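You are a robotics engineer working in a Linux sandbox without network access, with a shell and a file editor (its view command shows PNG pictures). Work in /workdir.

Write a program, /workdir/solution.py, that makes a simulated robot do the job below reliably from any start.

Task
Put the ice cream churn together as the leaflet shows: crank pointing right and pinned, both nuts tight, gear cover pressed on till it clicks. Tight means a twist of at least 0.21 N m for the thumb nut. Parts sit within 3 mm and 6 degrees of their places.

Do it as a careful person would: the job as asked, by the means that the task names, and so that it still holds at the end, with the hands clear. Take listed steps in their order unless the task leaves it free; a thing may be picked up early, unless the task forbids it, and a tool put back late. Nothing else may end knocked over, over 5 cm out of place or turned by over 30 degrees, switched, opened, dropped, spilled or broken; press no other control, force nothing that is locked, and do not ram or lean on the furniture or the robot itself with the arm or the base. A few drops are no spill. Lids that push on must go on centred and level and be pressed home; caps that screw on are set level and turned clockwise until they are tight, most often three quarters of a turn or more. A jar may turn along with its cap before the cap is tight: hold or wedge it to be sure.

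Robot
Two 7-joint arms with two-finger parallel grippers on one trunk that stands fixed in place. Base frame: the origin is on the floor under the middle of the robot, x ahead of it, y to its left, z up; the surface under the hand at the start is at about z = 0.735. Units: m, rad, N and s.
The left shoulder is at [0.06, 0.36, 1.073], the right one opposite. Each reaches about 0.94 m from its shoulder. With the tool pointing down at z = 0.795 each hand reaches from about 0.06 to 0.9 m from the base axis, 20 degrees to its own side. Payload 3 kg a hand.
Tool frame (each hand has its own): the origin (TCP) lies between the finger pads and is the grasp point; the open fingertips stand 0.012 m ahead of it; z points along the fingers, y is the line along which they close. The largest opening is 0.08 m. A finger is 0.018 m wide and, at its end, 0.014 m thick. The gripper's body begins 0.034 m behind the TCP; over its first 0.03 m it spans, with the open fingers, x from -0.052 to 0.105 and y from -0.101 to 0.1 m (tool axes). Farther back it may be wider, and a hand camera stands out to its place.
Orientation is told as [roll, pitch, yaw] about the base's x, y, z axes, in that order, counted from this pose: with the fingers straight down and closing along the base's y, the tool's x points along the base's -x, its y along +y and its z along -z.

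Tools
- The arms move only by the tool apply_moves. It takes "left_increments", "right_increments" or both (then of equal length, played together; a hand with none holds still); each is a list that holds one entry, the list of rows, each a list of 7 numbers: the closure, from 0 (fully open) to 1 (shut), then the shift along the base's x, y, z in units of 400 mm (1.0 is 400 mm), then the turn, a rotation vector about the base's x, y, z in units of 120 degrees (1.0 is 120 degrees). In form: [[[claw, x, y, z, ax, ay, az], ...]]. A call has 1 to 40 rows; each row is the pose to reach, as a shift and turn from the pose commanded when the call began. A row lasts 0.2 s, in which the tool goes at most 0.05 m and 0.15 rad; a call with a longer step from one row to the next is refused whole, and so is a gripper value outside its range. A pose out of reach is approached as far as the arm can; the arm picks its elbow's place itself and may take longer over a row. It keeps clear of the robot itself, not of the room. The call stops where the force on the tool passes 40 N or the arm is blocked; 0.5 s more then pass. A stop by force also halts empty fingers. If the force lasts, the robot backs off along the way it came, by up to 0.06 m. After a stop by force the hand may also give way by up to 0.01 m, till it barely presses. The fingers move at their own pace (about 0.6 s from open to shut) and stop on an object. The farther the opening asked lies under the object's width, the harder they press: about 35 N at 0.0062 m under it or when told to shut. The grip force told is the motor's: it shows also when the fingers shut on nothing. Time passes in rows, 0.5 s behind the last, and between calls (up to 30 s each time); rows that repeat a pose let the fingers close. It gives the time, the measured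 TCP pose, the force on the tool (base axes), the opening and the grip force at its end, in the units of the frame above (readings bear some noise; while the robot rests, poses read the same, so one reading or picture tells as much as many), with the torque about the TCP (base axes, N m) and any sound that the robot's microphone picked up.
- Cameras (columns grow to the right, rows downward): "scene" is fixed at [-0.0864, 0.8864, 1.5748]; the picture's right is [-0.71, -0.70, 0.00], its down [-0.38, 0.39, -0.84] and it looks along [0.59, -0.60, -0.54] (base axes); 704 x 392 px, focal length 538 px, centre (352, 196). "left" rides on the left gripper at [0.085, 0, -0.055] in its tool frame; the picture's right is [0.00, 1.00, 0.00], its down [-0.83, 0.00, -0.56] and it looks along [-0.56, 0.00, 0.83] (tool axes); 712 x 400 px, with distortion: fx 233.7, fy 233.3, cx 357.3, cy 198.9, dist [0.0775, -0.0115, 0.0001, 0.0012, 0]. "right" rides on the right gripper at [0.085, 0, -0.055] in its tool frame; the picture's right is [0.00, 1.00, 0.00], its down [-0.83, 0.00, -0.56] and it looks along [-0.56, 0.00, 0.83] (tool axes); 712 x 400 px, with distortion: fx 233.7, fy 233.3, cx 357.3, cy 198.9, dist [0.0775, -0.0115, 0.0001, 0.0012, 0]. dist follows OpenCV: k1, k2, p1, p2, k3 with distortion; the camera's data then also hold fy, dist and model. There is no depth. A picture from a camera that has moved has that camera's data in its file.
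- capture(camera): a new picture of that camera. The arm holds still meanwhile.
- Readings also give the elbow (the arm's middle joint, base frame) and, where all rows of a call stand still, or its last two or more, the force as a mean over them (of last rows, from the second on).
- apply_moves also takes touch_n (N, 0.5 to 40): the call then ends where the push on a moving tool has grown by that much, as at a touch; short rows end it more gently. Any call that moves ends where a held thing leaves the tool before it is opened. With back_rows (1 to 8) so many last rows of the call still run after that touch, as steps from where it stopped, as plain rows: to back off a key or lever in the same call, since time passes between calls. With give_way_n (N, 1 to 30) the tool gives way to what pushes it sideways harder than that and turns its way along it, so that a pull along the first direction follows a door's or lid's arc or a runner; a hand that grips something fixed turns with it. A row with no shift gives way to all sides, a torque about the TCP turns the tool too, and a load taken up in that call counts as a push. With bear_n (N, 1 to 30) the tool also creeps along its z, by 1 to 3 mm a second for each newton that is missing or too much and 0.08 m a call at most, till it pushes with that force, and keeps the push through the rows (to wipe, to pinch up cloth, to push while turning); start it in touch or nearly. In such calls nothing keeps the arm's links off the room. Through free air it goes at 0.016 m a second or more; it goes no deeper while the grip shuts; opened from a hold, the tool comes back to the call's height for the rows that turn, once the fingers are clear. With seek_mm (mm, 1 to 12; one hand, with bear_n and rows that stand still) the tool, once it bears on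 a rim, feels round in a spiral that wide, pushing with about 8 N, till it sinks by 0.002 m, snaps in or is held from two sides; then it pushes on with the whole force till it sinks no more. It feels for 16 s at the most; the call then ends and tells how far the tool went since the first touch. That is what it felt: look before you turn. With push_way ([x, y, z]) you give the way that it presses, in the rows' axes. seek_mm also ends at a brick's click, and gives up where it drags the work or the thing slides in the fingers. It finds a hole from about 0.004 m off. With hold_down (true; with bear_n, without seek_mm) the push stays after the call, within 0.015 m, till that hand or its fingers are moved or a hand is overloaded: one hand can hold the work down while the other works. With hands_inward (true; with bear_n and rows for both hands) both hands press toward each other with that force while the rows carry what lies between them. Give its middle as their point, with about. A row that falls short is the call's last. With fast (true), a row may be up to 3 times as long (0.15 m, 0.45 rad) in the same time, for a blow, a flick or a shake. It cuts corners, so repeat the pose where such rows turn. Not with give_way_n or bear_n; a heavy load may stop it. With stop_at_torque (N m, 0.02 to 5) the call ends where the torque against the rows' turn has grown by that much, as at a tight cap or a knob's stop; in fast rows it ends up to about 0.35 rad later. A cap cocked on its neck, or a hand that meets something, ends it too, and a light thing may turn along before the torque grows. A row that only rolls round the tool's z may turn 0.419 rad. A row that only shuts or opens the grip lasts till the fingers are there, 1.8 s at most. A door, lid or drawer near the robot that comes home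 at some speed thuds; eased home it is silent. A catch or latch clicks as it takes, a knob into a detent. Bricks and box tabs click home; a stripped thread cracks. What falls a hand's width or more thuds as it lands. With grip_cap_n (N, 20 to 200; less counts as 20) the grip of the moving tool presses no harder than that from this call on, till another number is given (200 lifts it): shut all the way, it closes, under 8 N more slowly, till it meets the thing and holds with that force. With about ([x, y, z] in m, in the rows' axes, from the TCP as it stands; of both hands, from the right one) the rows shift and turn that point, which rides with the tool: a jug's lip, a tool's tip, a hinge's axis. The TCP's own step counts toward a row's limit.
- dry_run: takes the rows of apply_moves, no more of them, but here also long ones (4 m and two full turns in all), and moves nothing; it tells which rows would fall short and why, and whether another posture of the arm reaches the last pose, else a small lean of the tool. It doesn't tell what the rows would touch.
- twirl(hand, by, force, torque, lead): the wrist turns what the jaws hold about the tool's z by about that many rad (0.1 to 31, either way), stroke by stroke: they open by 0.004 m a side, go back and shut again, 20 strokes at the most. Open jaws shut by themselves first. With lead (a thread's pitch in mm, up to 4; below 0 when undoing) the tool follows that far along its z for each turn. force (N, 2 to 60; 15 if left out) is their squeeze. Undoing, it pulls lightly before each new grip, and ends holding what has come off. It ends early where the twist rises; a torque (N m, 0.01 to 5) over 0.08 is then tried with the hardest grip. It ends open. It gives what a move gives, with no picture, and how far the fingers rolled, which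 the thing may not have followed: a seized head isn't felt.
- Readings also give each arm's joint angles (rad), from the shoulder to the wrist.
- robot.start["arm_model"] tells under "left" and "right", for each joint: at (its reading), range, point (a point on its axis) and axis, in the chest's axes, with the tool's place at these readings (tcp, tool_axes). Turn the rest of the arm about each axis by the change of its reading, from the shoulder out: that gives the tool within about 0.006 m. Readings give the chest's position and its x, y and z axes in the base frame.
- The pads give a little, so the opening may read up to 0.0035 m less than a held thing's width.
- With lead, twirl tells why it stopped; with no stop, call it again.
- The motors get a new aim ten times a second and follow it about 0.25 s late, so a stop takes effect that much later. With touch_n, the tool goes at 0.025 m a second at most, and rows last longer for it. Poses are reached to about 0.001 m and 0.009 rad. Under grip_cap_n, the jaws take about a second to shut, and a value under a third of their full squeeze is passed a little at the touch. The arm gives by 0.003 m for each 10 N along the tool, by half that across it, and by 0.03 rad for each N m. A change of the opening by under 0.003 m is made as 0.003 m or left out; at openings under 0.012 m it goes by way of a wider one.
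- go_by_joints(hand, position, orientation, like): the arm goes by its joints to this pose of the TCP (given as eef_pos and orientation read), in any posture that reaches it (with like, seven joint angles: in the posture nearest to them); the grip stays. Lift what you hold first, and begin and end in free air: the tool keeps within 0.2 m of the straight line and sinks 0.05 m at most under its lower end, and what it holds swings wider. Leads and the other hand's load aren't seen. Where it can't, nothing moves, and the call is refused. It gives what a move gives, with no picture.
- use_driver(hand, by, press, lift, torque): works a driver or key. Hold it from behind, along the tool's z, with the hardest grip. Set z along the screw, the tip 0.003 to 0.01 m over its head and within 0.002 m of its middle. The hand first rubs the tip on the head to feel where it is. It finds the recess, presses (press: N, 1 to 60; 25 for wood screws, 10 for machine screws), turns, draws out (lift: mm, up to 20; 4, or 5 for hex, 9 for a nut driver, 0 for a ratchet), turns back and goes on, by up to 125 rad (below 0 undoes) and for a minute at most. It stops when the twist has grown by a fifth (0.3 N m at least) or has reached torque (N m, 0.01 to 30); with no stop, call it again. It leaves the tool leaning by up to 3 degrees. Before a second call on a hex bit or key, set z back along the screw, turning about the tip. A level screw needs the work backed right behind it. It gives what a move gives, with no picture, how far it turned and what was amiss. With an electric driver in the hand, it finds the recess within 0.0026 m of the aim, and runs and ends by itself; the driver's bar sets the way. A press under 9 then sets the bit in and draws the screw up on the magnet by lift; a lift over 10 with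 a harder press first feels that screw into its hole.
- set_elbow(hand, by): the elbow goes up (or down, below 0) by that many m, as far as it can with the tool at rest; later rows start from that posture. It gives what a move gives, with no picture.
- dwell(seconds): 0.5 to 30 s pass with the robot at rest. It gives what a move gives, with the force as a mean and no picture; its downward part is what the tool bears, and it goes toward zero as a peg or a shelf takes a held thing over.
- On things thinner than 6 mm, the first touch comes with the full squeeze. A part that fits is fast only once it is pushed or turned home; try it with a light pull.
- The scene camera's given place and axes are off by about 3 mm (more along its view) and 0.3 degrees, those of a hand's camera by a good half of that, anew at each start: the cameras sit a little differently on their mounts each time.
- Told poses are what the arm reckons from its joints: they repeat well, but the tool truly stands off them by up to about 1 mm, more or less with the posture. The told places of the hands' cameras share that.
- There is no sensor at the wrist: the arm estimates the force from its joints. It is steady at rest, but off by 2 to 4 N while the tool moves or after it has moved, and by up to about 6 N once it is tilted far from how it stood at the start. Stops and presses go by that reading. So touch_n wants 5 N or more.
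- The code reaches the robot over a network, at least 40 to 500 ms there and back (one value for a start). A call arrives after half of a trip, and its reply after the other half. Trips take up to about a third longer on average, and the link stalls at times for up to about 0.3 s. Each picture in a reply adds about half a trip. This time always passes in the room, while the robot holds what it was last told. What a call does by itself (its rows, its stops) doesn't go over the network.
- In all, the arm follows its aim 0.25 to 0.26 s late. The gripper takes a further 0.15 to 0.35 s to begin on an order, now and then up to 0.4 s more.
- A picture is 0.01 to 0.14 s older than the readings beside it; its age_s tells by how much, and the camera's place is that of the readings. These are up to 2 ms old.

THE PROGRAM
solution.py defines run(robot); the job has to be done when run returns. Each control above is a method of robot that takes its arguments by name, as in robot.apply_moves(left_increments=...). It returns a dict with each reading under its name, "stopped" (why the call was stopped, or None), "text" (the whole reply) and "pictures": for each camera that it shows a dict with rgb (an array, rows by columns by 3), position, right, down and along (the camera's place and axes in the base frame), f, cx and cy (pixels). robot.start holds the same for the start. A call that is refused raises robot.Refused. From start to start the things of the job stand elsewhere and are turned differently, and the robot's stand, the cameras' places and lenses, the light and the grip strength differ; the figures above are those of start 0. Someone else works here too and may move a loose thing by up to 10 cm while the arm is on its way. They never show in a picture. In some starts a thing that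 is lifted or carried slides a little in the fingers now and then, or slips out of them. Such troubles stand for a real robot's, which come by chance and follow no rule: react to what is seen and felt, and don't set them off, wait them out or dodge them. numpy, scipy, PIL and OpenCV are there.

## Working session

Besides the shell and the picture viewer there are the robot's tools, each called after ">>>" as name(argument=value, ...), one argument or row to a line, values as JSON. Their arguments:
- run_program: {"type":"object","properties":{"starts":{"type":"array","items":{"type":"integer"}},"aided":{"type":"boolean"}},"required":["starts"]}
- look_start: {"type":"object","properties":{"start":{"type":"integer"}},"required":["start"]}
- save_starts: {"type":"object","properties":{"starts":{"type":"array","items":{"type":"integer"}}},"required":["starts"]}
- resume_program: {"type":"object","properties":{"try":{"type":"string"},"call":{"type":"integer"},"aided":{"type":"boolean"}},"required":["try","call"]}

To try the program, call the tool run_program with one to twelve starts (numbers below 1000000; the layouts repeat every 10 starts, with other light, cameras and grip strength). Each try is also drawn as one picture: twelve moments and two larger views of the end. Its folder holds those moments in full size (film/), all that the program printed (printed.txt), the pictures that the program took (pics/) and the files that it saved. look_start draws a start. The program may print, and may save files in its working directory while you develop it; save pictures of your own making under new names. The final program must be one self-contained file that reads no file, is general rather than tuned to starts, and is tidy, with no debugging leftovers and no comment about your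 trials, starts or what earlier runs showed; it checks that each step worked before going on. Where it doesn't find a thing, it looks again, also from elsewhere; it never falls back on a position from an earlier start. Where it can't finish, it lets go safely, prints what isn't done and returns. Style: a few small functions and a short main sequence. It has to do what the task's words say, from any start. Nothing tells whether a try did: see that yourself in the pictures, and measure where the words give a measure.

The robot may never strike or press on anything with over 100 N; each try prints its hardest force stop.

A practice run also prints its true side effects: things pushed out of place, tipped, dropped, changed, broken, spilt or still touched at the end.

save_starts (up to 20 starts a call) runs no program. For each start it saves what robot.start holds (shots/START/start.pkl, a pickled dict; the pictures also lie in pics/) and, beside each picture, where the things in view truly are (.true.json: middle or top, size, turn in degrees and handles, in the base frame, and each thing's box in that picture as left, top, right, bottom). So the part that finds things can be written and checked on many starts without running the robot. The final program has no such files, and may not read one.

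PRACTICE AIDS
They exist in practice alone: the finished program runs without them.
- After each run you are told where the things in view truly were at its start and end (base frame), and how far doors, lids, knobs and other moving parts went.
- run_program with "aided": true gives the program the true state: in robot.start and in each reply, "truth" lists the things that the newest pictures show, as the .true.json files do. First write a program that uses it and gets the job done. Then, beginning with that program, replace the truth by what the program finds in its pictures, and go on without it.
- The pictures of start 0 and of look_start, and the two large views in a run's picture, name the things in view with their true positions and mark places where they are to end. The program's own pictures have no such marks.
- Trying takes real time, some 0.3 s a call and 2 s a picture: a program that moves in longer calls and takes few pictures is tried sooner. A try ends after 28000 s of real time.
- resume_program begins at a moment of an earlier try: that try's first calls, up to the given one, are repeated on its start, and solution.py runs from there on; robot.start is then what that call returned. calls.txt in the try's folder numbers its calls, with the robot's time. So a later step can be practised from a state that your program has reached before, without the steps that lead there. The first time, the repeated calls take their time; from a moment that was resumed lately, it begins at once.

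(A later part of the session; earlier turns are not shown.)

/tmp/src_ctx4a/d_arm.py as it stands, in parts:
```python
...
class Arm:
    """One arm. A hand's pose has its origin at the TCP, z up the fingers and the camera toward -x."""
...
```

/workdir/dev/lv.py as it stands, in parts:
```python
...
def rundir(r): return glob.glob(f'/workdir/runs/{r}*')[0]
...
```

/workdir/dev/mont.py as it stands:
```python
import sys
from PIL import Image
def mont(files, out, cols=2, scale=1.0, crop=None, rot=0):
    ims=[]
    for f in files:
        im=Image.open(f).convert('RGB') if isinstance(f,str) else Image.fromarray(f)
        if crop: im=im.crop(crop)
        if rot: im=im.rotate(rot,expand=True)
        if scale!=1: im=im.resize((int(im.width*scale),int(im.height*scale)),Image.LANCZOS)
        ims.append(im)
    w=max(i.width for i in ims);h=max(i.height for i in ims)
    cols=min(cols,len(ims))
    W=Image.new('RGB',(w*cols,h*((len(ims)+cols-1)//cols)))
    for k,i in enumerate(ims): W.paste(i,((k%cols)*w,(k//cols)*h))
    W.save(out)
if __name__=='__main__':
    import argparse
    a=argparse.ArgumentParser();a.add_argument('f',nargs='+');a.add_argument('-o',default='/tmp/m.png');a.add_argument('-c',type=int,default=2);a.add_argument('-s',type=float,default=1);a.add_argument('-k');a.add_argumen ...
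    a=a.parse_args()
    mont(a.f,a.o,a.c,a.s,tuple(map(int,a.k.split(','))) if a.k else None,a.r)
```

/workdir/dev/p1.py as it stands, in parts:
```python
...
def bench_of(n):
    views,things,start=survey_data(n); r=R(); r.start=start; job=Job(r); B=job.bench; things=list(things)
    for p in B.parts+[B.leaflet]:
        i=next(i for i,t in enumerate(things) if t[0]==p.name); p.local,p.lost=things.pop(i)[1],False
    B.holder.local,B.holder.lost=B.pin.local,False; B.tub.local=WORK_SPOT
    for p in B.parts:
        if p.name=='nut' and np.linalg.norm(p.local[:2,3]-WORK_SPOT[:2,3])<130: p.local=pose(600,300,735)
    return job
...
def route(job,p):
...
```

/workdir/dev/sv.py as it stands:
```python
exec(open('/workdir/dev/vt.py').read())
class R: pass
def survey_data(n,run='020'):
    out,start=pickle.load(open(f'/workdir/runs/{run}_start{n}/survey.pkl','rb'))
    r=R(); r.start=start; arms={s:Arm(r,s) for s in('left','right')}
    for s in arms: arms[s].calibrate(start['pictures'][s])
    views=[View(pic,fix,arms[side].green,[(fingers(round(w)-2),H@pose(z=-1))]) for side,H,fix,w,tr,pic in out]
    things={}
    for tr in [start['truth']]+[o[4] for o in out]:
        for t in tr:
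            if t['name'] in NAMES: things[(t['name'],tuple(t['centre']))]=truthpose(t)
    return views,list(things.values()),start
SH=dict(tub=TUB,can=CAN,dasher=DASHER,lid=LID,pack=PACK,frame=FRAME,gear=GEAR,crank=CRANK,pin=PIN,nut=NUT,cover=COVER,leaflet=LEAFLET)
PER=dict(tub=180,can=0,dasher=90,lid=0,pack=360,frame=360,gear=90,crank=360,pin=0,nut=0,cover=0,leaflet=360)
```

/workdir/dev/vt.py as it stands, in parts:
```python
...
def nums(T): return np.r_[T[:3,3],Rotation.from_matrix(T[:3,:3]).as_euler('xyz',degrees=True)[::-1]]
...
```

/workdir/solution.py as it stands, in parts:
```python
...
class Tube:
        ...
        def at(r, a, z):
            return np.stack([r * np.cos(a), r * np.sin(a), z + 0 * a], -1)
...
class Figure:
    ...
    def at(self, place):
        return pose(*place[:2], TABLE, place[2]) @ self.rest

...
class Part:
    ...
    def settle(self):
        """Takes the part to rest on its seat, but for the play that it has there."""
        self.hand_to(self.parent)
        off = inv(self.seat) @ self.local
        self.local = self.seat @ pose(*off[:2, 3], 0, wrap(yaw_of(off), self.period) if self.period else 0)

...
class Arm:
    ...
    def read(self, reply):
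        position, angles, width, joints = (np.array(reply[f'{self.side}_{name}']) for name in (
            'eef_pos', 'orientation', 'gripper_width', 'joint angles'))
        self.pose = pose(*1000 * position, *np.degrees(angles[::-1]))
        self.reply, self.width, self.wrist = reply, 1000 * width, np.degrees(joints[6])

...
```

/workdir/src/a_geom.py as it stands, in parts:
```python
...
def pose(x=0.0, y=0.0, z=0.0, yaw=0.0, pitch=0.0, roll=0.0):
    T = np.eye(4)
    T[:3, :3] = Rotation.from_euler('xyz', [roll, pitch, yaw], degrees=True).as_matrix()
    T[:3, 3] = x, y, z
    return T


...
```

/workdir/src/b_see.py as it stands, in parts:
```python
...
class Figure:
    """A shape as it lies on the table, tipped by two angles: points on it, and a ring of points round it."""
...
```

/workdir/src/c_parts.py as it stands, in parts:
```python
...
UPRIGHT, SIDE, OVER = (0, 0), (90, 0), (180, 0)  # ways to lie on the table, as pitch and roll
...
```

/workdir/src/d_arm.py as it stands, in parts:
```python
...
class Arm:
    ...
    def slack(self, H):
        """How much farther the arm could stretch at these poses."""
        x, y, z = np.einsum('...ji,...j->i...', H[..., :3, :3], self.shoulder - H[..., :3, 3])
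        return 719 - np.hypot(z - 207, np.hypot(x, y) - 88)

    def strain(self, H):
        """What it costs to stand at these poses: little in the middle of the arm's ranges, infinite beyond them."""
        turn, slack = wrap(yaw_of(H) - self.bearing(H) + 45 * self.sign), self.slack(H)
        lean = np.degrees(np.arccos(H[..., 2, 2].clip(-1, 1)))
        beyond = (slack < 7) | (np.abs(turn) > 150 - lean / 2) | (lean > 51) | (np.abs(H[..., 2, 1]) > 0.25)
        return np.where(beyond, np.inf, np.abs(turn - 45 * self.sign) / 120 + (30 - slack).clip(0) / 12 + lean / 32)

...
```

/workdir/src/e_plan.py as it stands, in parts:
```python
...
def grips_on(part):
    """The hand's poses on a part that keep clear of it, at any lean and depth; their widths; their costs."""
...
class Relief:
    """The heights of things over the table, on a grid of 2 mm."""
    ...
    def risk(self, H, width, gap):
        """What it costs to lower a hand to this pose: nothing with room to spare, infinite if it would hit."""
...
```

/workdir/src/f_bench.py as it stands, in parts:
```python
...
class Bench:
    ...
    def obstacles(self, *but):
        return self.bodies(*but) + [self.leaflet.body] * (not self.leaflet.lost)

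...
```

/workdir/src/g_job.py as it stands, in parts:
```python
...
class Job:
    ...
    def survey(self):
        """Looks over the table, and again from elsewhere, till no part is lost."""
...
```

```bash
cd /workdir; cat src/g_job.py
```

```text
# ---------------------------------------------------------------- the job

WORK_SPOT = pose(722, 80, TABLE)  # where both arms reach all over the tub
LOOKOUTS = [[pose(600, 400, 1000), pose(790, 280, 1000), pose(600, -60, 1000), pose(790, -200, 1000)],
            [pose(700, 520, 1000, -40), pose(780, 100, 1020, 40), pose(560, 200, 1000), pose(700, -380, 1000, 40),
             pose(780, -10, 1020, -40), pose(560, -220, 1000)]]
MISSES = [(0, 0, 0), (0, 0, 0), (1, 0, 1), (-1, 0, -1), (0, 1, 0), (0, -1, 0), (2, 0, -1), (-2, 0, 1)]
THREAD, NUT_TRAVEL, NUT_TORQUE = 1.25, 7.5, 0.35


class Job:
    def __init__(self, robot):
        self.arms, self.bench = [Arm(robot, 'left'), Arm(robot, 'right')], Bench()
        self.taken_from = None

    # -------- moving and looking

    def travel(self, arm, goal):
        """Sends the other arm home, then goes over the goal."""
        for other in self.arms:
            if other is not arm and apart(other.aim, other.home)[0] > 5:
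                self.cruise(other, other.home)
        self.cruise(arm, goal)

    def cruise(self, arm, goal):
        """Rises, with its load, clear of all that stands, and goes over the goal."""
        parts = [p for p in self.bench.parts if p.local is not None]
        points = np.vstack([hand_points(80, 0, 0, 4)] + [moved(p.local, p.shape.cloud) for p in parts if p.base is arm])
        depth = -min((points @ H[2, :3]).min() for H in [arm.aim, *arm.path(goal)])
        tops = [moved(p.pose, p.shape.cloud)[:, 2].max() for p in parts if p.base is not arm]
        height = max(tops + [TABLE + 150]) + 14 + depth
        if arm.aim[2, 3] < height:
            arm.rise(height - arm.aim[2, 3], 25)
        arm.go(pose(z=max(0, height - goal[2, 3])) @ goal, 35)

    def look(self, arm):
        """A picture that shows nothing to have moved."""
        view = arm.look()
        if self.bench.check(view):
            raise Setback('something has been moved')
        return view

    def close_views(self, point, height):
        """Pictures of a point from three sides, with the hand at that height or as near to it as there is room."""
        arm, relief, views = self.arms[int(point[1] < 50)], Relief(self.bench.obstacles()), []
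        arm.opening = 80
        for turn in (-70, 0, 70):
            H = arm.drawn_in(pose(*point[:2], height, arm.bearing(pose(*point)) + turn - 20 * arm.sign) @ pose(-25))
            while relief.risk(pose(z=-15) @ H, 80, 0):
                H = pose(z=15) @ H
            self.travel(arm, H)
            arm.go(H, 15)
            views.append(arm.look())
        return views

    def seek(self, part):
        """Looks closely for a part near the place where it is thought to be."""
        part.lose()
        views = self.close_views(part.middle, TABLE + part.shape.high[2] + 55)
        self.bench.find(part, views, part.middle)
        if not part.lost:
            self.bench.measure_lean(part, views)

    def survey(self):
        """Looks over the table, and again from elsewhere, till no part is lost."""
        bench, views = self.bench, []
        for lookouts in LOOKOUTS:
            for H in lookouts if bench.missing() else ():
                arm = self.arms[int(H[1, 3] < 50)]
                arm.opening = 80
                self.travel(arm, H)
                views.append(arm.look())
                bench.check(views[-1])
            missing = bench.missing()
            for part in missing + [bench.leaflet] * bench.leaflet.lost:
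                bench.find(part, views)
            for part in missing:
                if part.tumbled and not part.lost and part is not bench.tub:
                    self.seek(part)

    # -------- taking and putting

    def approach(self, arm, part, grip):
        """Brings the open fingers round the part, measuring it on the way."""
        planned, H, turn = part.pose, part.pose @ grip, 2 * bool(part.figure.period)
        self.travel(arm, arm.drawn_in(pose(*H[:2, 3], TABLE + 200, yaw_of(H))))
        views = [self.look(arm)]
        self.bench.measure(part, views, (2, 2, 0, 0, 0, turn))
        self.cruise(arm, part.pose @ grip)
        arm.go(pose(z=40) @ part.pose @ grip, 15)
        views.append(self.look(arm))
        if self.bench.measure(part, views, (1, 1, 0, 0, 0, turn)) < 0.35:
            part.lose()
        if part.shape is GEAR and part.figure.period < 360:
            self.bench.measure_bore(part, views[-1])
        if part.lost or np.any(np.array(apart(planned, part.pose)) > (6, 10)):
            raise Setback(f'the {part.name} is not where it was')
        arm.go(pose(z=22) @ part.pose @ grip, 9)
        arm.lower(part.pose @ grip)

    def take(self, part, plan):
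        arm = plan.arm
        arm.opening = min(80, plan.width + PICK_GAP)
        self.approach(arm, part, plan.grip)
        arm.set_jaws(0)
        if abs(arm.width - plan.width) > 3:
            part.lose()
            raise Setback(f'the {part.name} is not in the grip')
        self.taken_from = part.pose
        part.hand_to(arm)
        part.local[1, 3] -= (part.local @ plan.grip)[1, 3]  # the closing fingers have centred it
        arm.rise(25, 6)

    def hover(self, part, place):
        """Brings the held part to a pose; gives a picture from there, which tells how it now lies in the hand."""
        arm = part.base
        arm.go(place @ inv(part.local), 15)
        view = arm.look()
        self.must_hold(part)
        self.bench.measure_held(part, view)
        return view

    @staticmethod
    def must_hold(part):
        if part.base.width < 3:
            raise Setback(f'the {part.name} has slipped')

    @staticmethod
    def let_go(part, base):
        arm = part.base
        arm.move(arm.pose, 4)
        part.hand_to(base)
        arm.set_jaws(arm.width + PUT_GAP)
        arm.rise(30, 8)

    def put_down(self, part, place):
        arm = part.base
        self.travel(arm, place @ inv(part.local))
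        self.hover(part, pose(z=30) @ place)
        arm.go(pose(z=20) @ place @ inv(part.local), 6)
        arm.move(pose(z=-6) @ place @ inv(part.local), 2, touch_n=6)
        self.let_go(part, None)
        self.seek(part)

    def set_aside(self, part, *taken):
        """Moves a part to a free spot that is clear of the (shape, pose) pairs too."""
        plan = Planner(self.arms, part, Relief(self.bench.obstacles(part))).aside(self.bench.free_spots(part, *taken))
        if not plan:
            raise Setback(f'the {part.name} is in the way')
        self.take(part, plan)
        self.put_down(part, plan.end)

    def next_move(self, part, *without):
        planner = Planner(self.arms, part, Relief(self.bench.obstacles(part, *without)))
        return planner.direct() or planner.roundabout(self.bench.free_spots(part))

    def make_room(self, part):
        """Sets aside a neighbour that keeps the hand from a part."""
        near = sorted(set(self.bench.movable()) - {part}, key=lambda p: np.linalg.norm(p.middle - part.middle))
        for i, neighbour in enumerate(near[:5]):
            if self.next_move(part, *near[:i + 1]):
                return self.set_aside(neighbour)
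        part.lose()
        raise Setback(f'no way to take the {part.name}')

    # -------- the steps

    def fetch(self, tub):
        """Slides the tub to where it is worked on, after clearing its way; tells whether it is there."""
        if apart(tub.pose, WORK_SPOT)[0] < 12:
            return True
        way = [pose(*p, yaw_of(tub.pose)) for p in np.linspace(tub.pose[:3, 3], WORK_SPOT[:3, 3], 5)]
        for part in self.bench.movable():
            points = moved(part.pose, part.shape.cloud)[:, :2]
            if min(np.linalg.norm(points - T[:2, 3], axis=1).min() for T in way[1:]) < 116:
                return self.set_aside(part, *[(TUB, T) for T in way])
        self.pull(tub)

    def pull(self, tub):
        """Slides the tub by its rim, gripped where the pull also turns it square."""
        relief, options = Relief(self.bench.obstacles()), []
        shift, turn = WORK_SPOT[:2, 3] - tub.pose[:2, 3], np.radians(-yaw_of(tub.pose))
        for arm, angle, flip in product(self.arms, range(0, 360, 5), (90, -90)):
            grip = pose(yaw=angle) @ pose(82, 0, 108, flip)
            lever = (tub.pose @ grip)[:2, 3] - tub.pose[:2, 3]
            miss = abs(lever[0] * shift[1] - lever[1] * shift[0] - 60 ** 2 * turn) - 0.2 * lever @ shift
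            cost = arm.strain(tub.pose @ grip) + arm.strain(WORK_SPOT @ grip)
            options.append((miss / 200 + cost + relief.risk(tub.pose @ grip, 14, PICK_GAP), arm, grip))
        _, arm, grip = min(options, key=lambda option: option[0])
        arm.opening = 30
        self.approach(arm, tub, grip)
        tub.lose()
        arm.set_jaws(0)
        arm.go(WORK_SPOT @ grip, 6)
        arm.set_jaws(30)
        arm.rise(70, 12)

    def mount(self, part):
        """Makes one move that brings a part nearer to its seat; tells whether it sits there."""
        if part.lost:
            return self.inspect(part, self.close_views(part.target()[:3, 3], TABLE + 220))
        plan = self.next_move(part)
        if not plan:
            return self.make_room(part)
        turn = inv(part.target()) @ plan.end
        self.take(part, plan)
        if not plan.final:
            return self.put_down(part, plan.end)
        self.insert(part, turn)
        self.let_go(part, part.parent)
        return self.inspect(part, [plan.arm.look()])

    def insert(self, part, turn):
        """Brings the held part gently to its seat; where it catches, it looks and aims anew."""
        arm, depth = part.base, np.linalg.norm(part.entry)
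        self.travel(arm, part.target(depth) @ turn @ inv(part.local))
        for x, y, yaw in MISSES:
            self.bench.measure_churn(self.hover(part, pose(z=22) @ part.target(depth) @ turn), part)
            miss = pose(0, 1.3 * x, 1.3 * y) if part.entry[0] else pose(1.3 * x, 1.3 * y, 0, 180 * yaw / part.shape.size)
            grip, arm.heard = miss @ turn @ inv(part.local), False
            arm.go(part.target(depth + 3) @ grip, 4)
            arm.move(part.target(-4) @ grip, 1 + depth / 70, touch_n=6)
            if self.push_home(part):
                return
            arm.go(part.target(depth + 3) @ grip, 3)
        raise Setback(f'the {part.name} does not go in')

    def push_home(self, part):
        """Pushes lightly and gives way sideways while the part gets on; tells whether it is home."""
        arm, way, short = part.base, (part.target() - part.target(1))[:3, 3], np.inf
        while part.short() < short - 1 and short > 1:
            short = part.short()
            self.must_hold(part)
            arm.bear(way, 8, give_way_n=1.5)
        if part.shape is not COVER or part.short() > part.catch:
            return part.short() < part.catch
        for force in (20, 32):
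            if not arm.heard:
                arm.bear(way, force)
        return arm.heard

    def inspect(self, part, views):
        """Makes sure by pictures that the part sits on its seat."""
        least = 0.45 if part.lost else 0.3
        part.settle()
        if self.bench.measure(part, views, (0.7, 0.7, 0, 0, 0, 1.5 * bool(part.period))) < least:
            part.lose()
            raise Setback(f'the {part.name} is not on its seat')
        return True

    def tighten(self, nut):
        """Runs the nut down its stud till the twist has risen and a picture shows it down."""
        hands = pose(*nut.pose[:3, 3] + 17 * UP) @ nut.turns()
        arm = min(self.arms, key=lambda arm: arm.strain(hands).min())
        H, stop, down = hands[arm.strain(hands).argmin()], '', nut.seat[2, 3] - NUT_TRAVEL
        arm.opening = 43
        self.travel(arm, H)
        for _ in range(9):
            arm.go(pose(z=30) @ H, 8)
            view = arm.look()
            self.bench.measure_churn(view, nut)
            if self.bench.measure(nut, [view], (0.2, 0.2, 3, 0, 0, 0)) < 0.3:
                nut.lose()
                break
            if 'twist' in stop and nut.local[2, 3] < down + 2:
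                return True
            arm.lower(pose(*nut.pose[:3, 3] + 17 * UP, yaw_of(H)))
            stop = arm.twirl(by=31, lead=THREAD, torque=NUT_TORQUE)
            run = THREAD * abs(arm.reply['fingers rolled']) / 2 / np.pi
            nut.local = pose(*nut.seat[:2, 3], max(down, nut.local[2, 3] - run))
            arm.rise(30, 8)
        raise Setback('the nut does not go down')

    def advance(self, part):
        """Does the next thing that a part needs; tells whether it is done."""
        if part is self.bench.tub:
            return self.fetch(part)
        return (part.mounted or self.mount(part)) and (part.shape is not NUT or self.tighten(part))

    # -------- setbacks

    def recover(self):
        """Empties the hands: what is still held goes back to where it was taken, what has slipped is lost."""
        for part in self.bench.parts:
            if part.base in self.arms and part.base.width > 3:
                with suppress(Setback):
                    self.put_down(part, self.taken_from)
            if part.base in self.arms:
                part.lose()
        for arm in self.arms:
            if arm.opening == 0:
                arm.set_jaws(arm.width + 10)

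    def achieve(self, part):
        """Works on a part till it is done; tells whether it is."""
        for _ in range(12):
            try:
                self.survey()
                if self.bench.tub.lost:
                    raise Setback('the tub is nowhere to be seen')
                if self.advance(part):
                    return True
            except Setback as setback:
                print(f'{part.name}: {setback}')
                self.recover()
        return False

    def park(self):
        for arm in self.arms:
            with suppress(Setback):
                self.cruise(arm, arm.home)


def run(robot):
    job = Job(robot)
    parts = job.bench.parts
    for i, part in enumerate(parts):
        if not job.achieve(part):
            print('Not done:', ', '.join(p.name for p in parts[i:]))
            break
    job.park()
```

```bash
cd /workdir; ls dev; cat dev/aid.py dev/mk.sh dev/res.sh dev/sum.py dev/tr.py dev/p1.py dev/lv.py dev/ed.py; ls runs
```

```text
aid.py
base0.py
base1.py
bundle.py
c1.py
camtools.py
ed.py
exp.py
f1.py
lv.py
mk.sh
mont.py
p1.py
res.sh
shapes0.py
shots.py
st.py
sum.py
sv.py
t1.py
t2.py
t3.py
t4.py
t5.py
t6.py
t7.py
t8.py
tail.sh
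tr.py
vt.py
x1.py


# ---- dev logging (never in the final file)
import pickle, time, traceback, warnings
warnings.filterwarnings('ignore')
np.set_printoptions(precision=1, suppress=True, linewidth=220)
NAMES={'churn tub':'tub','cream can':'can','churn dasher':'dasher','can lid':'lid','freezer pack':'pack','gear frame':'frame','drive gear':'gear','churn crank':'crank','crank pin':'pin','thumb nut':'nut','gear cover':'cover'}
LOG=open('log.txt','w',buffering=1); LAST={}; G={}
def L(*a): print('#%d'%(G['robot']._n-1+BASE),*a,file=LOG)
BASE=0
def nums(T): return np.r_[T[:3,3],Rotation.from_matrix(T[:3,:3]).as_euler('xyz',degrees=True)[::-1]]
def f(v): return '('+' '.join('%.1f'%x for x in v)+')'
def tilt(T): return np.degrees(np.arccos(np.clip(T[2,2],-1,1)))
def vs(part):
    ts=[t for t in LAST.get('truth',[]) if NAMES.get(t['name'])==part.name]
    if not ts: return ''
    c=part.middle; t=min(ts,key=lambda t:np.linalg.norm(np.array(t['centre'])*1000-c))
    return 'true-est %s yaw %.0f tilt %s/%.0f'%(f(np.array(t['centre'])*1000-c),wrap(t['yaw']+90-yaw_of(part.pose),part.period) if part.period and t['tilt']<30 else 0,t['tilt'],tilt(part.pose))
def hook(cls,name,after=None,before=None):
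    old=getattr(cls,name)
    def new(s,*a,**k):
        b=before(s,*a,**k) if before else None
        r=old(s,*a,**k)
        if after: after(s,r,b,*a,**k)
        return r
    setattr(cls,name,new)
def _read(s,r,b,reply):
    G['robot']=s.robot
    x={k:reply[k] for k in reply if k not in ('text','truth','pictures','stopped','t','arm_model','taken') and not k.startswith(('left_','right_','chest','stop')) and 'joints allow' not in k}
    if x or reply.get('stopped'): L('   ',s.side[0],f(nums(s.pose)),'F',f(reply[s.side+'_ft_force']),'w%.1f'%s.width,(reply.get('stopped') or '').split('): ')[-1].replace('the force on the tool changed by as much as was asked','TOUCH;').split(';')[0][:45],x or '')
hook(Arm,'read',_read)
def look(s):
    r=s.robot.capture(camera=s.side); LAST.clear(); LAST.update(r); a=s.aim; s.locate(r['pictures'][s.side]); d=s.pose[:3,3]-a[:3,3]
    if np.linalg.norm(d)>2.5: L('  OFFSET',f(d))
    v=View(r['pictures'][s.side], s.fix, s.green, [(fingers(round(s.width) - 2), s.pose @ pose(z=-1))])
    G.setdefault('views',[]).append((G['robot']._n-1+BASE,s.side,s.pose,s.fix,s.green,s.width,r.get('truth'),[(p.name,p.pose if p.local is not None else None,p.lost,type(p.base).__name__) for p in G['job'].bench.parts]))
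    return v
Arm.look=look
pre=lambda s,p,*a,**k: p.pose if p.local is not None else None
hook(Bench,'find',lambda s,r,b,p,v,near=None:L('find',p.name,'wide' if near is None else 'near','LOST' if p.lost else f(p.middle)+' tilt %.0f '%tilt(p.pose)+(vs(p) if near is not None else '')) if p.lost or b is not None else 0,pre)
hook(Bench,'measure',lambda s,r,b,p,v,sp:L('  meas',p.name,'q%.2f'%r,'d',f(nums(inv(b)@p.pose)[:4]),vs(p)),pre)
hook(Bench,'measure_lean',lambda s,r,b,p,v:L('  LEAN',p.name,f(nums(inv(b)@p.pose)),vs(p)) if abs(tilt(b)-tilt(p.pose))+abs(b[2,3]-p.pose[2,3])>0.01 else 0,pre)
hook(Bench,'measure_held',lambda s,r,b,p,v:L('  held',p.name,'q%.2f'%r,'d',f(nums(inv(p.base.pose)@p.pose@inv(b)@p.base.pose)),vs(p)),pre)
hook(Bench,'measure_churn',lambda s,r,b,*a:L('  churn d',f(nums(inv(b)@s.tub.pose)[[0,1,3]]),vs(s.tub).split(' tilt')[0]),lambda s,*a:s.tub.pose)
hook(Bench,'check',lambda s,r,b,v:L('CHECK lost',[p.name for p in s.parts if p.lost]) if r else 0)
hook(Job,'take',lambda s,r,b,p,plan:L('  took w%.1f'%plan.arm.width),lambda s,p,plan:L('take',p.name,plan.arm.side,f(nums(p.pose@plan.grip)),'->',f(nums(plan.end@plan.grip)),'cpu %.0f'%time.process_time()))
hook(Job,'put_down',None,lambda s,p,T:L('PUT DOWN',p.name,f(T[:3,3]),'tilt %.0f'%tilt(T)))
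hook(Job,'insert',lambda s,r,b,p,t:L('  in',p.name,f(nums(inv(p.target()@t)@p.pose))))
hook(Arm,'bear',lambda s,r,b,w,n,**k:L('  BEAR',n,'moved',f(s.pose[:3,3]-b[:3,3])) if np.linalg.norm(s.pose[:3,3]-b[:3,3])>1.5 else 0,lambda s,*a,**k:s.pose)
hook(Job,'recover',None,lambda s:L('RECOVER',traceback.format_exc().strip().split('\n')[-1].split('Setback: ')[-1][:110]))
def save(job,part):
    G['job']=job; B=job.bench; things=B.parts+[B.leaflet,B.holder]; n=G['robot']._n-1+BASE
    tip=lambda p:next((t for t in [(0,0),*p.rests] if p.figure is Figure(p.shape,p.period,*t)),None) if p.figure else None
    pickle.dump((n,B.parts.index(part),[(p.local,p.mounted,p.lost,tip(p),p.tumbled) for p in things],[(a.fix,a.aim,a.opening,a.green,a.bias) for a in job.arms]),open(f'state_{n}.pkl','wb'))
    pickle.dump(G.get('views'),open('views.pkl','wb'))
def start(job,part): G['part']=part; G['job']=job; L('=====',part.name,'t=%.0f'%max(a.reply['t'] for a in job.arms),'cpu %.0f'%time.process_time())
hook(Job,'achieve',None,start)
hook(Job,'survey',lambda s,r,b:save(s,G['part']),lambda s:save(s,G['part']))
hook(Job,'park',lambda s,r,b:pickle.dump(G.get('views'),open('views.pkl','wb')))
def restore(robot,STATE):
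    global BASE
    cal=Arm.calibrate; Arm.calibrate=lambda s,p:0
    class Q: start=dict(robot.start,pictures={'left':0,'right':0}); _n=1
    G['robot']=Q; job=Job(Q); Arm.calibrate=cal; B=job.bench
    BASE,i,ps,ar=pickle.loads(STATE); G['job']=job; G['robot']=robot; BASE+=1-robot._n; G['part']=B.parts[i]
    for p,(T,m,lost,tip,tu) in zip(B.parts+[B.leaflet,B.holder],ps): p.local,p.base,p.lost,p.figure,p.tumbled=T,p.parent if m else None,lost,tip and Figure(p.shape,p.period,*tip),tu
    for a,(fx,aim,o,g,bias) in zip(job.arms,ar): a.robot,a.fix,a.aim,a.pose,a.opening,a.green,a.bias=robot,fx,aim,aim,o,g,bias
    return job,i
def go_on(robot,STATE,last=99):
    job,i=restore(robot,STATE)
    for part in job.bench.parts[i:last]:
        if not job.achieve(part): print('Not done',part.name); break
    job.park()
#!/bin/bash
cd /workdir; cat src/*.py dev/aid.py - > solution.py
#!/bin/bash
# res.sh STATEFILE < run code
cd /workdir; (python3 dev/st.py $1; cat -) | dev/mk.sh
# summary of runs: python3 dev/sum.py RUNPREFIX
import sys,glob,re
for d in sorted(glob.glob('/workdir/runs/'+sys.argv[1]+'*')):
    print('##',d.split('/')[-1])
    try: lines=open(d+'/log.txt').read().split('\n')
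    except Exception: continue
    for l in lines:
        bad=any(k in l for k in ('RECOVER','CHECK','PUT DOWN','OFFSET','LOST','limit','left the','reach','blocked','heard')) and 'snap' not in l
        m=re.search(r'q(\d\.\d+)',l)
        if m and float(m.group(1))<0.4: bad=True
        m=re.search(r'true-est \(([^)]*)\) yaw (\S+) tilt (\d+)/(\d+)',l)
        if m and (max(abs(float(x)) for x in m.group(1).split())>float(sys.argv[2] if len(sys.argv)>2 else 2.6) or abs(int(m.group(3))-int(m.group(4)))>2) and not ('crank' in l and 'tilt 4' in l): bad=True
        m=re.search(r'held \w+ q\S+ d \(([^)]*)\)',l)
        if m and max(abs(float(x)) for x in m.group(1).split())>1.8: bad=True
        if bad: print(l[:150].replace('<run_path>.Setback: ',''))
    print('   bears:',sum('BEAR 8' in l for l in lines),'hovers:',sum(' held ' in l for l in lines),'last',[l for l in lines if '=====' in l][-1])
# truth history of runs: prints changes of tilt / large moves of loose things
import pickle,sys,glob,numpy as np
for d in sorted(glob.glob('/workdir/runs/'+sys.argv[1]+'*')):
    R=pickle.load(open(d+'/views.pkl','rb')); seen=set(); print('##',d.split('/')[-1])
    for r in R:
        for t in r[6] or []:
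            k=(t['name'],t['tilt']//10,tuple(np.round(np.array(t['centre'])*50)))
            if t['tilt']>12 and t['centre'][2]<0.81 and k not in seen: seen.add(k); print(r[0],t['name'],np.round(np.array(t['centre'])*1000,1),'yaw',t['yaw'],'tilt',t['tilt'])
# offline planner test on the saved survey layouts, with parts tipped
exec(open('/workdir/dev/sv.py').read())
import sys,warnings; warnings.filterwarnings('ignore')
def bench_of(n):
    views,things,start=survey_data(n); r=R(); r.start=start; job=Job(r); B=job.bench; things=list(things)
    for p in B.parts+[B.leaflet]:
        i=next(i for i,t in enumerate(things) if t[0]==p.name); p.local,p.lost=things.pop(i)[1],False
    B.holder.local,B.holder.lost=B.pin.local,False; B.tub.local=WORK_SPOT
    for p in B.parts:
        if p.name=='nut' and np.linalg.norm(p.local[:2,3]-WORK_SPOT[:2,3])<130: p.local=pose(600,300,735)
    return job
def tilt(T): return np.degrees(np.arccos(np.clip(T[2,2],-1,1)))
def route(job,p):
    out=[]
    for _ in range(5):
        t=time.time(); plan=job.next_move(p)
        if not plan: return out+['NONE %.0fs'%(time.time()-t)]
        a,b=nums(p.pose@plan.grip),nums(plan.end@plan.grip)
        out.append('%s %.0f>%.0f t%.0f %.0fs'%(plan.arm.side[0],a[4],b[4],tilt(plan.end),time.time()-t))
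        if plan.final: return out
        rest=min(p.rests,key=lambda r:np.linalg.norm(pose(pitch=r[0],roll=r[1])[2,:3]-plan.end[2,:3])); F=Figure(p.shape,p.period,*rest); p.local=F.at([*moved(plan.end,p.shape.middle)[:2],F.place(plan.end)[2]])
    return out+['LOOP']
if __name__=='__main__':
  for n in map(int,sys.argv[2:]):
    job=bench_of(n); rng=np.random.default_rng(n)
    for p in job.bench.parts[1:]:
        T0=p.local; res=[]
        for rest in ([UPRIGHT] if sys.argv[1]=='up' else [r for r in p.rests if r!=UPRIGHT]):
            p.local=T0 if rest==UPRIGHT else Figure(p.shape,p.period,*rest).at([*T0[:2,3]+[0,-25*(p.name=='pin')],rng.uniform(0,360)])
            res.append((rest,route(job,p)))
        print(n,p.name,*(res if sys.argv[1]!='up' else res[0][1]),flush=True); p.lost=True; p.settle()
exec(open('/workdir/dev/sv.py').read())
def rundir(r): return glob.glob(f'/workdir/runs/{r}*')[0]
def recs(r): return pickle.load(open(rundir(r)+'/views.pkl','rb'))
def pics(r): return sorted([f for f in glob.glob(rundir(r)+'/pics/*.png') if not os.path.basename(f).startswith('000')],key=lambda f:int(os.path.basename(f).split('_')[0]))
def getview(r,n):
    R_=recs(r); i=[x[0] for x in R_].index(n); _,side,H,fix,green,w,tr,parts=R_[i]
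    path=pics(r)[i-len(R_)][:-4]; d=json.load(open(path+'.json')); d['rgb']=np.array(Image.open(path+'.png').convert('RGB'))
    v=View(d,fix,green,[(fingers(round(w)-2),H@pose(z=-1))]); v.hand=H; v.parts=parts; v.truth=tr
    v.bodies=[(SH[a],T) for a,T,lost,b in parts if not lost]
    return v
def show(r,ns,box=(0,0,712,400),S=1,cols=2,over=False):
    ims=[]
    for n in ns:
        v=getview(r,n); ims.append(overlay(v,v.bodies,S,box=box,maxw=2000) if over else cv2.resize(v.image[box[1]:box[3],box[0]:box[2]],None,fx=S,fy=S,interpolation=cv2.INTER_CUBIC).clip(0,255).astype(np.uint8))
    mont(ims,'/tmp/m.png',cols)
def sub(path,a,b):
    path='/workdir/'+path
    s=open(path).read(); assert s.count(a)==1,(path,a,s.count(a)); open(path,'w').write(s.replace(a,b))
002_start1
003_start8
004_start8
005_start8
006_start2
007_start0
008_start0
008_start1
008_start10
008_start2
010_start0
011_start0
012_start0
013_start0
014_start0
015_start4
016_start4
017_start4
018_start4
019_start4
020_start40
020_start41
020_start42
020_start43
020_start44
020_start45
020_start46
020_start47
020_start48
020_start49
021_start4
022_start4
023_start4
024_start4
025_start0
025_start1
025_start2
025_start3
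025_start5
026_start4
```

```bash
cd /workdir; bash dev/mk.sh </dev/null; python3 -c "import ast;ast.parse(open('solution.py').read())"; (timeout 550 python3 dev/p1.py tip 40 41 2>&1 | cut -c1-220)
```

```text
40 can ((90, 0), ['l -2>-2 t90 8s', 'l 42>-48 t0 3s', 'l 0>0 t0 2s']) ((180, 0), ['NONE 3s'])
40 dasher ((45, 90), ['NONE 6s'])
40 lid ((180, 0), ['NONE 1s'])
40 pack ((90, 0), ['l 42>-48 t0 10s', 'l 0>0 t0 1s']) ((-90, 0), ['NONE 7s'])
40 pack ((90, 0), ['l -2>-2 t90 17s', 'l 42>-48 t0 15s', 'l 0>0 t0 1s']) ((-90, 0), ['l 42>-48 t0 1s'])
40 frame ((180, 0), ['NONE 2s'])
40 nut ((90, 0), ['l 2>2 t90 10s', 'l 42>-48 t0 2s']) ((180, 0), ['NONE 10s'])
40 nut ((90, 0), ['NONE 9s']) ((180, 0), ['NONE 8s'])
40 gear ((115, 0), ['NONE 13s']) ((180, 0), ['NONE 12s'])
40 cover ((90, 0), ['r 42>-48 t0 2s']) ((180, 0), ['r -28>50 t102 11s', 'r -28>50 t102 10s', 'r 50>-40 t0 2s'])
40 crank ((90, 0), ['r -42>48 t0 1s']) ((180, 0), ['NONE 4s'])
40 pin ((90, 0), ['NONE 5s']) ((180, 0), ['NONE 5s'])
41 can ((90, 0), ['NONE 3s']) ((180, 0), ['NONE 3s'])
41 dasher ((45, 90), ['NONE 4s'])
41 lid ((180, 0), ['NONE 1s'])
41 pack ((90, 0), ['l 10>10 t90 8s', 'l 42>-48 t0 8s', 'l 0>0 t0 0s']) ((-90, 0), ['l 10>10 t90 6s', 'l 50>-40 t0 9s', 'l 0>0 t0 1s'])
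41 pack ((90, 0), ['l -2>-2 t90 15s', 'l 42>-48 t0 13s', 'l 0>0 t0 1s']) ((-90, 0), ['l 42>-48 t0 1s'])
41 frame ((180, 0), ['NONE 1s'])
41 nut ((90, 0), ['l 42>-48 t0 2s']) ((180, 0), ['NONE 11s'])
41 nut ((90, 0), ['l -14>-14 t90 9s', 'l 42>-48 t0 2s']) ((180, 0), ['NONE 9s'])
41 gear ((115, 0), ['r -11>-11 t115 14s', 'r 43>-32 t40 11s', 'r -8>-8 t0 2s']) ((180, 0), ['NONE 13s'])
41 cover ((90, 0), ['r 42>-48 t0 2s']) ((180, 0), ['r -28>50 t102 11s', 'r -28>50 t102 12s', 'r 2>2 t90 11s', 'r 50>-40 t0 2s'])
41 crank ((90, 0), ['r -30>-30 t90 4s', 'r 50>-40 t0 0s']) ((180, 0), ['NONE 4s'])
41 pin ((90, 0), ['NONE 4s']) ((180, 0), ['NONE 5s'])
```

```bash
cd /workdir; bash dev/mk.sh </dev/null; wc -l solution.py
```

```text
1357 solution.py
```

>>> run_program(
  starts=[4],
  aided=true,
)

```text
start 4: the program ran to its end; ended at 933 s after 394 calls; force stops 0; side effects: none; picture: runs/027_start4/film.png
truly, at the start (base frame, m): churn tub middle [0.759, 0.11, 0.809], turned -93.0 degrees; cream can middle [0.874, 0.291, 0.784], turned -111.0 degrees; churn dasher middle [0.864, 0.406, 0.799], turned -97.0 degrees; can lid middle [0.723, 0.325, 0.746], turned -97.0 degrees; freezer pack middle [0.745, 0.451, 0.79], turned -94.0 degrees; freezer pack middle [0.641, 0.463, 0.79], turned -65.0 degrees; gear frame middle [0.86, -0.161, 0.745], turned -103.0 degrees; drive gear middle [0.706, -0.281, 0.748], turned -108.0 degrees; churn crank middle [0.621, -0.136, 0.747], turned -88.0 degrees; crank pin middle [0.625, -0.065, 0.753], turned -90.0 degrees; thumb nut middle [0.603, 0.309, 0.744], turned -89.0 degrees; thumb nut middle [0.602, 0.237, 0.744], turned -81.0 degrees; gear cover middle [0.62, -0.256, 0.747], turned -70.0 degrees
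truly, at the end (base frame, m): churn tub middle [0.725, 0.086, 0.809], turned -89.0 degrees; cream can middle [0.726, 0.086, 0.798], turned -135.0 degrees; churn dasher middle [0.725, 0.087, 0.817], turned -89.0 degrees; can lid middle [0.725, 0.087, 0.851], turned 169.0 degrees; freezer pack middle [0.674, 0.085, 0.804], turned 90.0 degrees; freezer pack middle [0.776, 0.087, 0.804], turned -90.0 degrees; gear frame middle [0.911, -0.121, 0.745], turned -102.0 degrees; drive gear middle [0.706, -0.281, 0.748], turned -108.0 degrees; churn crank middle [0.621, -0.136, 0.747], turned -88.0 degrees; crank pin middle [0.625, -0.065, 0.753], turned -90.0 degrees; thumb nut middle [0.603, 0.309, 0.744], turned -89.0 degrees; thumb nut middle [0.602, 0.237, 0.744], turned -81.0 degrees; gear cover middle [0.62, -0.256, 0.747], turned -70.0 degrees
frame: something has been moved
frame: no way to take the frame
frame: no way to take the frame
frame: no way to take the frame
frame: no way to take the frame
frame: no way to take the frame
frame: no way to take the frame
frame: no way to take the frame
frame: no way to take the frame
frame: no way to take the frame
frame: no way to take the frame
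frame: no way to take the frame
Not done: frame, nut, nut, gear, cover, crank, pin
```

```bash
cd /workdir; python3 dev/sum.py 027 | head -40; ls runs/027_start4 | head -60; cat dev/sv.py dev/st.py
```

```text
## 027_start4
#53   OFFSET (-1.2 1.1 -2.2)
#149 CHECK lost ['frame']
#149 RECOVER something has been moved
#171 RECOVER no way to take the frame
#193 RECOVER no way to take the frame
#215 RECOVER no way to take the frame
#237 RECOVER no way to take the frame
#259 RECOVER no way to take the frame
#281 RECOVER no way to take the frame
#303 RECOVER no way to take the frame
#325 RECOVER no way to take the frame
#347 RECOVER no way to take the frame
#369 RECOVER no way to take the frame
#380   OFFSET (-0.6 2.7 0.3)
#391 RECOVER no way to take the frame
   bears: 0 hovers: 5 last #141 ===== frame t=322 cpu 40
calls.txt
film
film.png
log.txt
pics
printed.txt
solution.py
state_0.pkl
state_10.pkl
state_118.pkl
state_141.pkl
state_149.pkl
state_171.pkl
state_193.pkl
state_215.pkl
state_22.pkl
state_237.pkl
state_259.pkl
state_281.pkl
state_303.pkl
state_31.pkl
state_325.pkl
state_347.pkl
state_369.pkl
state_391.pkl
state_53.pkl
state_75.pkl
state_96.pkl
views.pkl
exec(open('/workdir/dev/vt.py').read())
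class R: pass
def survey_data(n,run='020'):
    out,start=pickle.load(open(f'/workdir/runs/{run}_start{n}/survey.pkl','rb'))
    r=R(); r.start=start; arms={s:Arm(r,s) for s in('left','right')}
    for s in arms: arms[s].calibrate(start['pictures'][s])
    views=[View(pic,fix,arms[side].green,[(fingers(round(w)-2),H@pose(z=-1))]) for side,H,fix,w,tr,pic in out]
    things={}
    for tr in [start['truth']]+[o[4] for o in out]:
        for t in tr:
            if t['name'] in NAMES: things[(t['name'],tuple(t['centre']))]=truthpose(t)
    return views,list(things.values()),start
SH=dict(tub=TUB,can=CAN,dasher=DASHER,lid=LID,pack=PACK,frame=FRAME,gear=GEAR,crank=CRANK,pin=PIN,nut=NUT,cover=COVER,leaflet=LEAFLET)
PER=dict(tub=180,can=0,dasher=90,lid=0,pack=360,frame=360,gear=90,crank=360,pin=0,nut=0,cover=0,leaflet=360)
import sys; print('STATE=',repr(open(sys.argv[1],'rb').read()))
```

```bash
cd /workdir; cat dev/vt.py | head -40; cat > dev/ls.py <<'EOF'
# load a saved state offline: job=load('027',171)
exec(open('/workdir/dev/lv.py').read())
import warnings; warnings.filterwarnings('ignore')
def load(run,n):
    _,i,ps,ar=pickle.load(open(rundir(run)+f'/state_{n}.pkl','rb'))
    r=R(); r.start=pickle.load(open('/workdir/runs/020_start40/survey.pkl','rb'))[1]
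    cal=Arm.calibrate; Arm.calibrate=lambda s,p:0; job=Job(r); Arm.calibrate=cal; B=job.bench
    for p,(T,m,lost,tip,tu) in zip(B.parts+[B.leaflet,B.holder],ps): p.local,p.base,p.lost,p.figure,p.tumbled=T,p.parent if m else None,lost,tip and Figure(p.shape,p.period,*tip),tu
    return job
EOF
cat > /tmp/a.py <<'EOF'
exec(open('/workdir/dev/ls.py').read())
job=load('027',171); B=job.bench; p=B.parts[6]
print(nums(p.pose), nums(B.leaflet.pose) if not B.leaflet.lost else None)
G,W,C=grips_on(p); print(len(G)); print(sorted({(round(nums(g)[4]),round(nums(g)[3])) for g in G}))
rel=Relief(B.obstacles(p))
for g in G:
    H=p.pose@g
    if job.arms[1].slack(H)>-10: print(nums(H),job.arms[1].slack(H).round(),job.arms[1].strain(H),rel.risk(H,21,16))
EOF
python3 /tmp/a.py
```

```text
import sys, json, glob, time, os, pickle
sys.path.insert(0,'/workdir/dev')
from PIL import Image
from mont import mont
for f in sorted(glob.glob('/workdir/src/*.py')): exec(compile(open(f).read(),f,'exec'))
np.set_printoptions(precision=1,suppress=True,linewidth=200)
MOUNT=np.eye(4); MOUNT[:3,:3]=np.array([[0,1,0],[-0.8268,0,-0.5625],[-0.5625,0,0.8268]]).T; MOUNT[:3,3]=[85,0,-55]
def nums(T): return np.r_[T[:3,3],Rotation.from_matrix(T[:3,:3]).as_euler('xyz',degrees=True)[::-1]]
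def load(path,fix=pose(),width=80):
    path=path.replace('.png','')
    d=json.load(open(path+'.json')); d['rgb']=np.array(Image.open(path+'.png').convert('RGB'))
    v=View(d,fix); v.d=d; v.path=path
    if 'scene' not in path:
        v.hand=v.pose@inv(fix)@inv(MOUNT)@np.diag([-1.,1,-1,1]); v.screens=[(fingers(round(width)-2),v.hand@pose(z=-1))]
    return v
def overlay(view,things,S=4,margin=15,others=(),box=None,maxw=700):
    uv=view.project(visible_edges(view,things,others,view.eye,9999)[0]); H,W=view.image.shape[:2]
    if len(uv)==0 and not box: return np.zeros((10,10,3),np.uint8)
    if box: x0,y0,x1,y1=box
    else: x0,y0=np.maximum(uv.min(0)-margin,0).astype(int); x1,y1=np.minimum(uv.max(0)+margin,[W,H]).astype(int)
    S=min(S,maxw/max(x1-x0,y1-y0))
    im=cv2.resize(view.image[y0:y1,x0:x1],None,fx=S,fy=S,interpolation=cv2.INTER_CUBIC).clip(0,255).astype(np.uint8)
    for u in (uv-[x0,y0]+0.5)*S-0.5: cv2.circle(im,tuple(np.round(u*16).astype(int)),12 if S>2 else 7,(255,0,255),-1,cv2.LINE_AA,4)
    return im
NAMES={'churn tub':'tub','cream can':'can','churn dasher':'dasher','can lid':'lid','freezer pack':'pack','gear frame':'frame','drive gear':'gear','churn crank':'crank','crank pin':'pin','thumb nut':'nut','gear cover':'cover','leaflet':'leaflet'}
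OFF={'frame':(30,0),'crank':(30,35),'pack':(10,0),'leaflet':(-96,0)}
def truthpose(t):
    n=NAMES[t['name']]; return n,pose(t['centre'][0]*1000,t['centre'][1]*1000,t['foot_top_z'][0]*1000,t['yaw']+90)@pose(*OFF.get(n,(0,0)))
def startthings(s):
    out={}
    for c in ('scene','left','right'):
        for t in json.load(open(f'/workdir/shots/{s}/pics/000_{c}.true.json'))['things']:
            if t['name'] in NAMES: out[(t['name'],tuple(t['centre']))]=truthpose(t)
    return [list(x) for x in out.values()]
class FakeRobot:
    def __init__(s,n): s.start=pickle.load(open(f'/workdir/shots/{n}/start.pkl','rb'))
[ 941.2 -127.8  735.   -11.5    0.     0. ] [1001.   123.5  735.9    2.3    0.     0. ]
137
[(-48, 0), (-44, 180), (-40, 0), (-36, 180), (-32, 0), (-32, 180), (-28, 0), (-28, 180), (-24, 0), (-24, 180), (-20, 0), (-20, 180), (-16, 0), (-16, 180), (-12, 0), (-12, 180), (-8, 0), (-8, 180), (-4, 0), (-4, 180), (0, 0), (0, 180), (4, 0), (4, 180), (8, 0), (8, 180), (12, 0), (12, 180), (16, 0), (16, 180), (20, 0), (20, 180), (24, 0), (24, 180), (28, 0), (28, 180), (32, 0), (32, 180), (36, 0), (40, 180), (44, 0), (52, 0)]
[ 902.4 -119.9  755.1  -11.5  -48.    -0. ] 9.0 3.5193657979058397 inf
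[ 903.1 -120.1  748.3  -11.5  -40.    -0. ] 1.0 inf inf
[ 899.9 -119.4  752.2  -11.5  -40.    -0. ] 5.0 inf inf
[ 903.7 -120.2  755.4  -11.5  -40.    -0. ] 2.0 inf inf
[ 896.2 -118.7  749.   -11.5  -40.    -0. ] 7.0 inf inf
[ 899.9 -119.4  752.2  168.5   40.     0. ] 5.0 inf 0.7
[ 903.4 -120.1  748.6  -11.5  -32.    -0. ] -8.0 inf inf
[ 900.8 -119.6  752.8  -11.5  -32.    -0. ] -5.0 inf inf
[ 905.  -120.5  755.5  -11.5  -32.    -0. ] -8.0 inf inf
[ 896.7 -118.8  750.2  -11.5  -32.    -0. ] -2.0 inf inf
[ 903.4 -120.1  748.6  168.5   32.    -0. ] -8.0 inf inf
[ 900.8 -119.6  752.8  168.5   32.    -0. ] -5.0 inf 0
[ 905.  -120.5  755.5  168.5   32.    -0. ] -8.0 inf 0
[ 896.7 -118.8  750.2  168.5   32.    -0. ] -2.0 inf inf
```

```bash
cd /workdir; ls -l --time-style=full-iso runs/027_start4/pics | sed -n '2p;$p'; ls -l --time-style=full-iso runs/027_start4/solution.py runs/027_start4/film.png runs/025_start*/film.png runs/025_start0/solution.py; cat > dev/p2.py <<'EOF'
# planner on an empty table: python3 dev/p2.py name [count]
exec(open('/workdir/dev/p1.py').read().split("if __name__")[0])
for name in sys.argv[1].split(','):
    job=bench_of(40); B=job.bench; rng=np.random.default_rng(1)
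    k=next(i for i,p in enumerate(B.parts) if p.name==name); p=B.parts[k]
    for q in B.parts[1:k]: q.lost=True; q.settle()
    for q in B.parts[k+1:]: q.lost=True
    for rest in p.rests:
        if rest==UPRIGHT and len(sys.argv)<4: continue
        for i in range(int(sys.argv[2])):
            while True:
                xy=rng.uniform((570,-330),(900,480))
                if np.linalg.norm(xy-WORK_SPOT[:2,3])>200: break
            yaw=rng.uniform(0,360); p.local=Figure(p.shape,p.period,*rest).at([*xy,yaw])
            print(name,rest,xy.round(),round(yaw),route(job,p),flush=True)
EOF
timeout 560 python3 dev/p2.py dasher,nut,gear,crank,pin 3
```

```text
-rw-r--r-- 1 agent agent    274 1970-01-01 00:00:00.000000000 +0000 000_left.json
-rw-r--r-- 1 agent agent 459023 1970-01-01 00:00:00.000000000 +0000 441_right.png
-rw-r--r-- 1 agent agent 1626479 1970-01-01 00:00:00.000000000 +0000 runs/025_start0/film.png
-rw-r--r-- 1 agent agent   60996 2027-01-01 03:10:19.697524025 +0000 runs/025_start0/solution.py
-rw-r--r-- 1 agent agent 1653760 1970-01-01 00:00:00.000000000 +0000 runs/025_start1/film.png
-rw-r--r-- 1 agent agent 1579271 1970-01-01 00:00:00.000000000 +0000 runs/025_start2/film.png
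-rw-r--r-- 1 agent agent 1580001 1970-01-01 00:00:00.000000000 +0000 runs/025_start3/film.png
-rw-r--r-- 1 agent agent 1645470 1970-01-01 00:00:00.000000000 +0000 runs/025_start5/film.png
-rw-r--r-- 1 agent agent 1558724 1970-01-01 00:00:00.000000000 +0000 runs/027_start4/film.png
-rw-r--r-- 1 agent agent   68788 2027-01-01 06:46:37.296167370 +0000 runs/027_start4/solution.py
dasher (45, 90) [739. 440.] 52 ['NONE 6s']
dasher (45, 90) [883. -77.] 152 ['NONE 3s']
dasher (45, 90) [ 751. -308.] 271 ['NONE 3s']
nut (90, 0) [739. 440.] 52 ['l 2>2 t90 8s', 'l 42>-48 t0 1s']
nut (90, 0) [883. -77.] 152 ['NONE 6s']
nut (90, 0) [ 751. -308.] 271 ['r 2>2 t90 7s', 'r 42>-48 t0 1s']
nut (180, 0) [ 720. -221.] 145 ['NONE 7s']
nut (180, 0) [ 637. -118.] 270 ['NONE 7s']
nut (180, 0) [894. 449.] 261 ['NONE 6s']
gear (115, 0) [739. 440.] 52 ['l -27>48 t40 10s', 'l 0>0 t0 1s']
gear (115, 0) [883. -77.] 152 ['NONE 8s']
gear (115, 0) [ 751. -308.] 271 ['r -27>48 t40 9s', 'r -8>-8 t0 1s']
gear (180, 0) [ 720. -221.] 145 ['NONE 8s']
gear (180, 0) [ 637. -118.] 270 ['NONE 9s']
gear (180, 0) [894. 449.] 261 ['NONE 8s']
crank (90, 0) [739. 440.] 52 ['l 2>2 t90 4s', 'l 42>-48 t0 0s']
crank (90, 0) [883. -77.] 152 ['NONE 2s']
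crank (90, 0) [ 751. -308.] 271 ['r -42>48 t0 0s']
crank (180, 0) [ 720. -221.] 145 ['NONE 3s']
crank (180, 0) [ 637. -118.] 270 ['NONE 3s']
crank (180, 0) [894. 449.] 261 ['NONE 3s']
pin (90, 0) [739. 440.] 52 ['l 2>2 t90 4s', 'l 42>-48 t0 1s']
pin (90, 0) [883. -77.] 152 ['NONE 3s']
pin (90, 0) [ 751. -308.] 271 ['r 2>2 t90 3s', 'r 42>-48 t0 1s']
pin (180, 0) [ 720. -221.] 145 ['NONE 4s']
pin (180, 0) [ 637. -118.] 270 ['NONE 4s']
pin (180, 0) [894. 449.] 261 ['NONE 3s']
```

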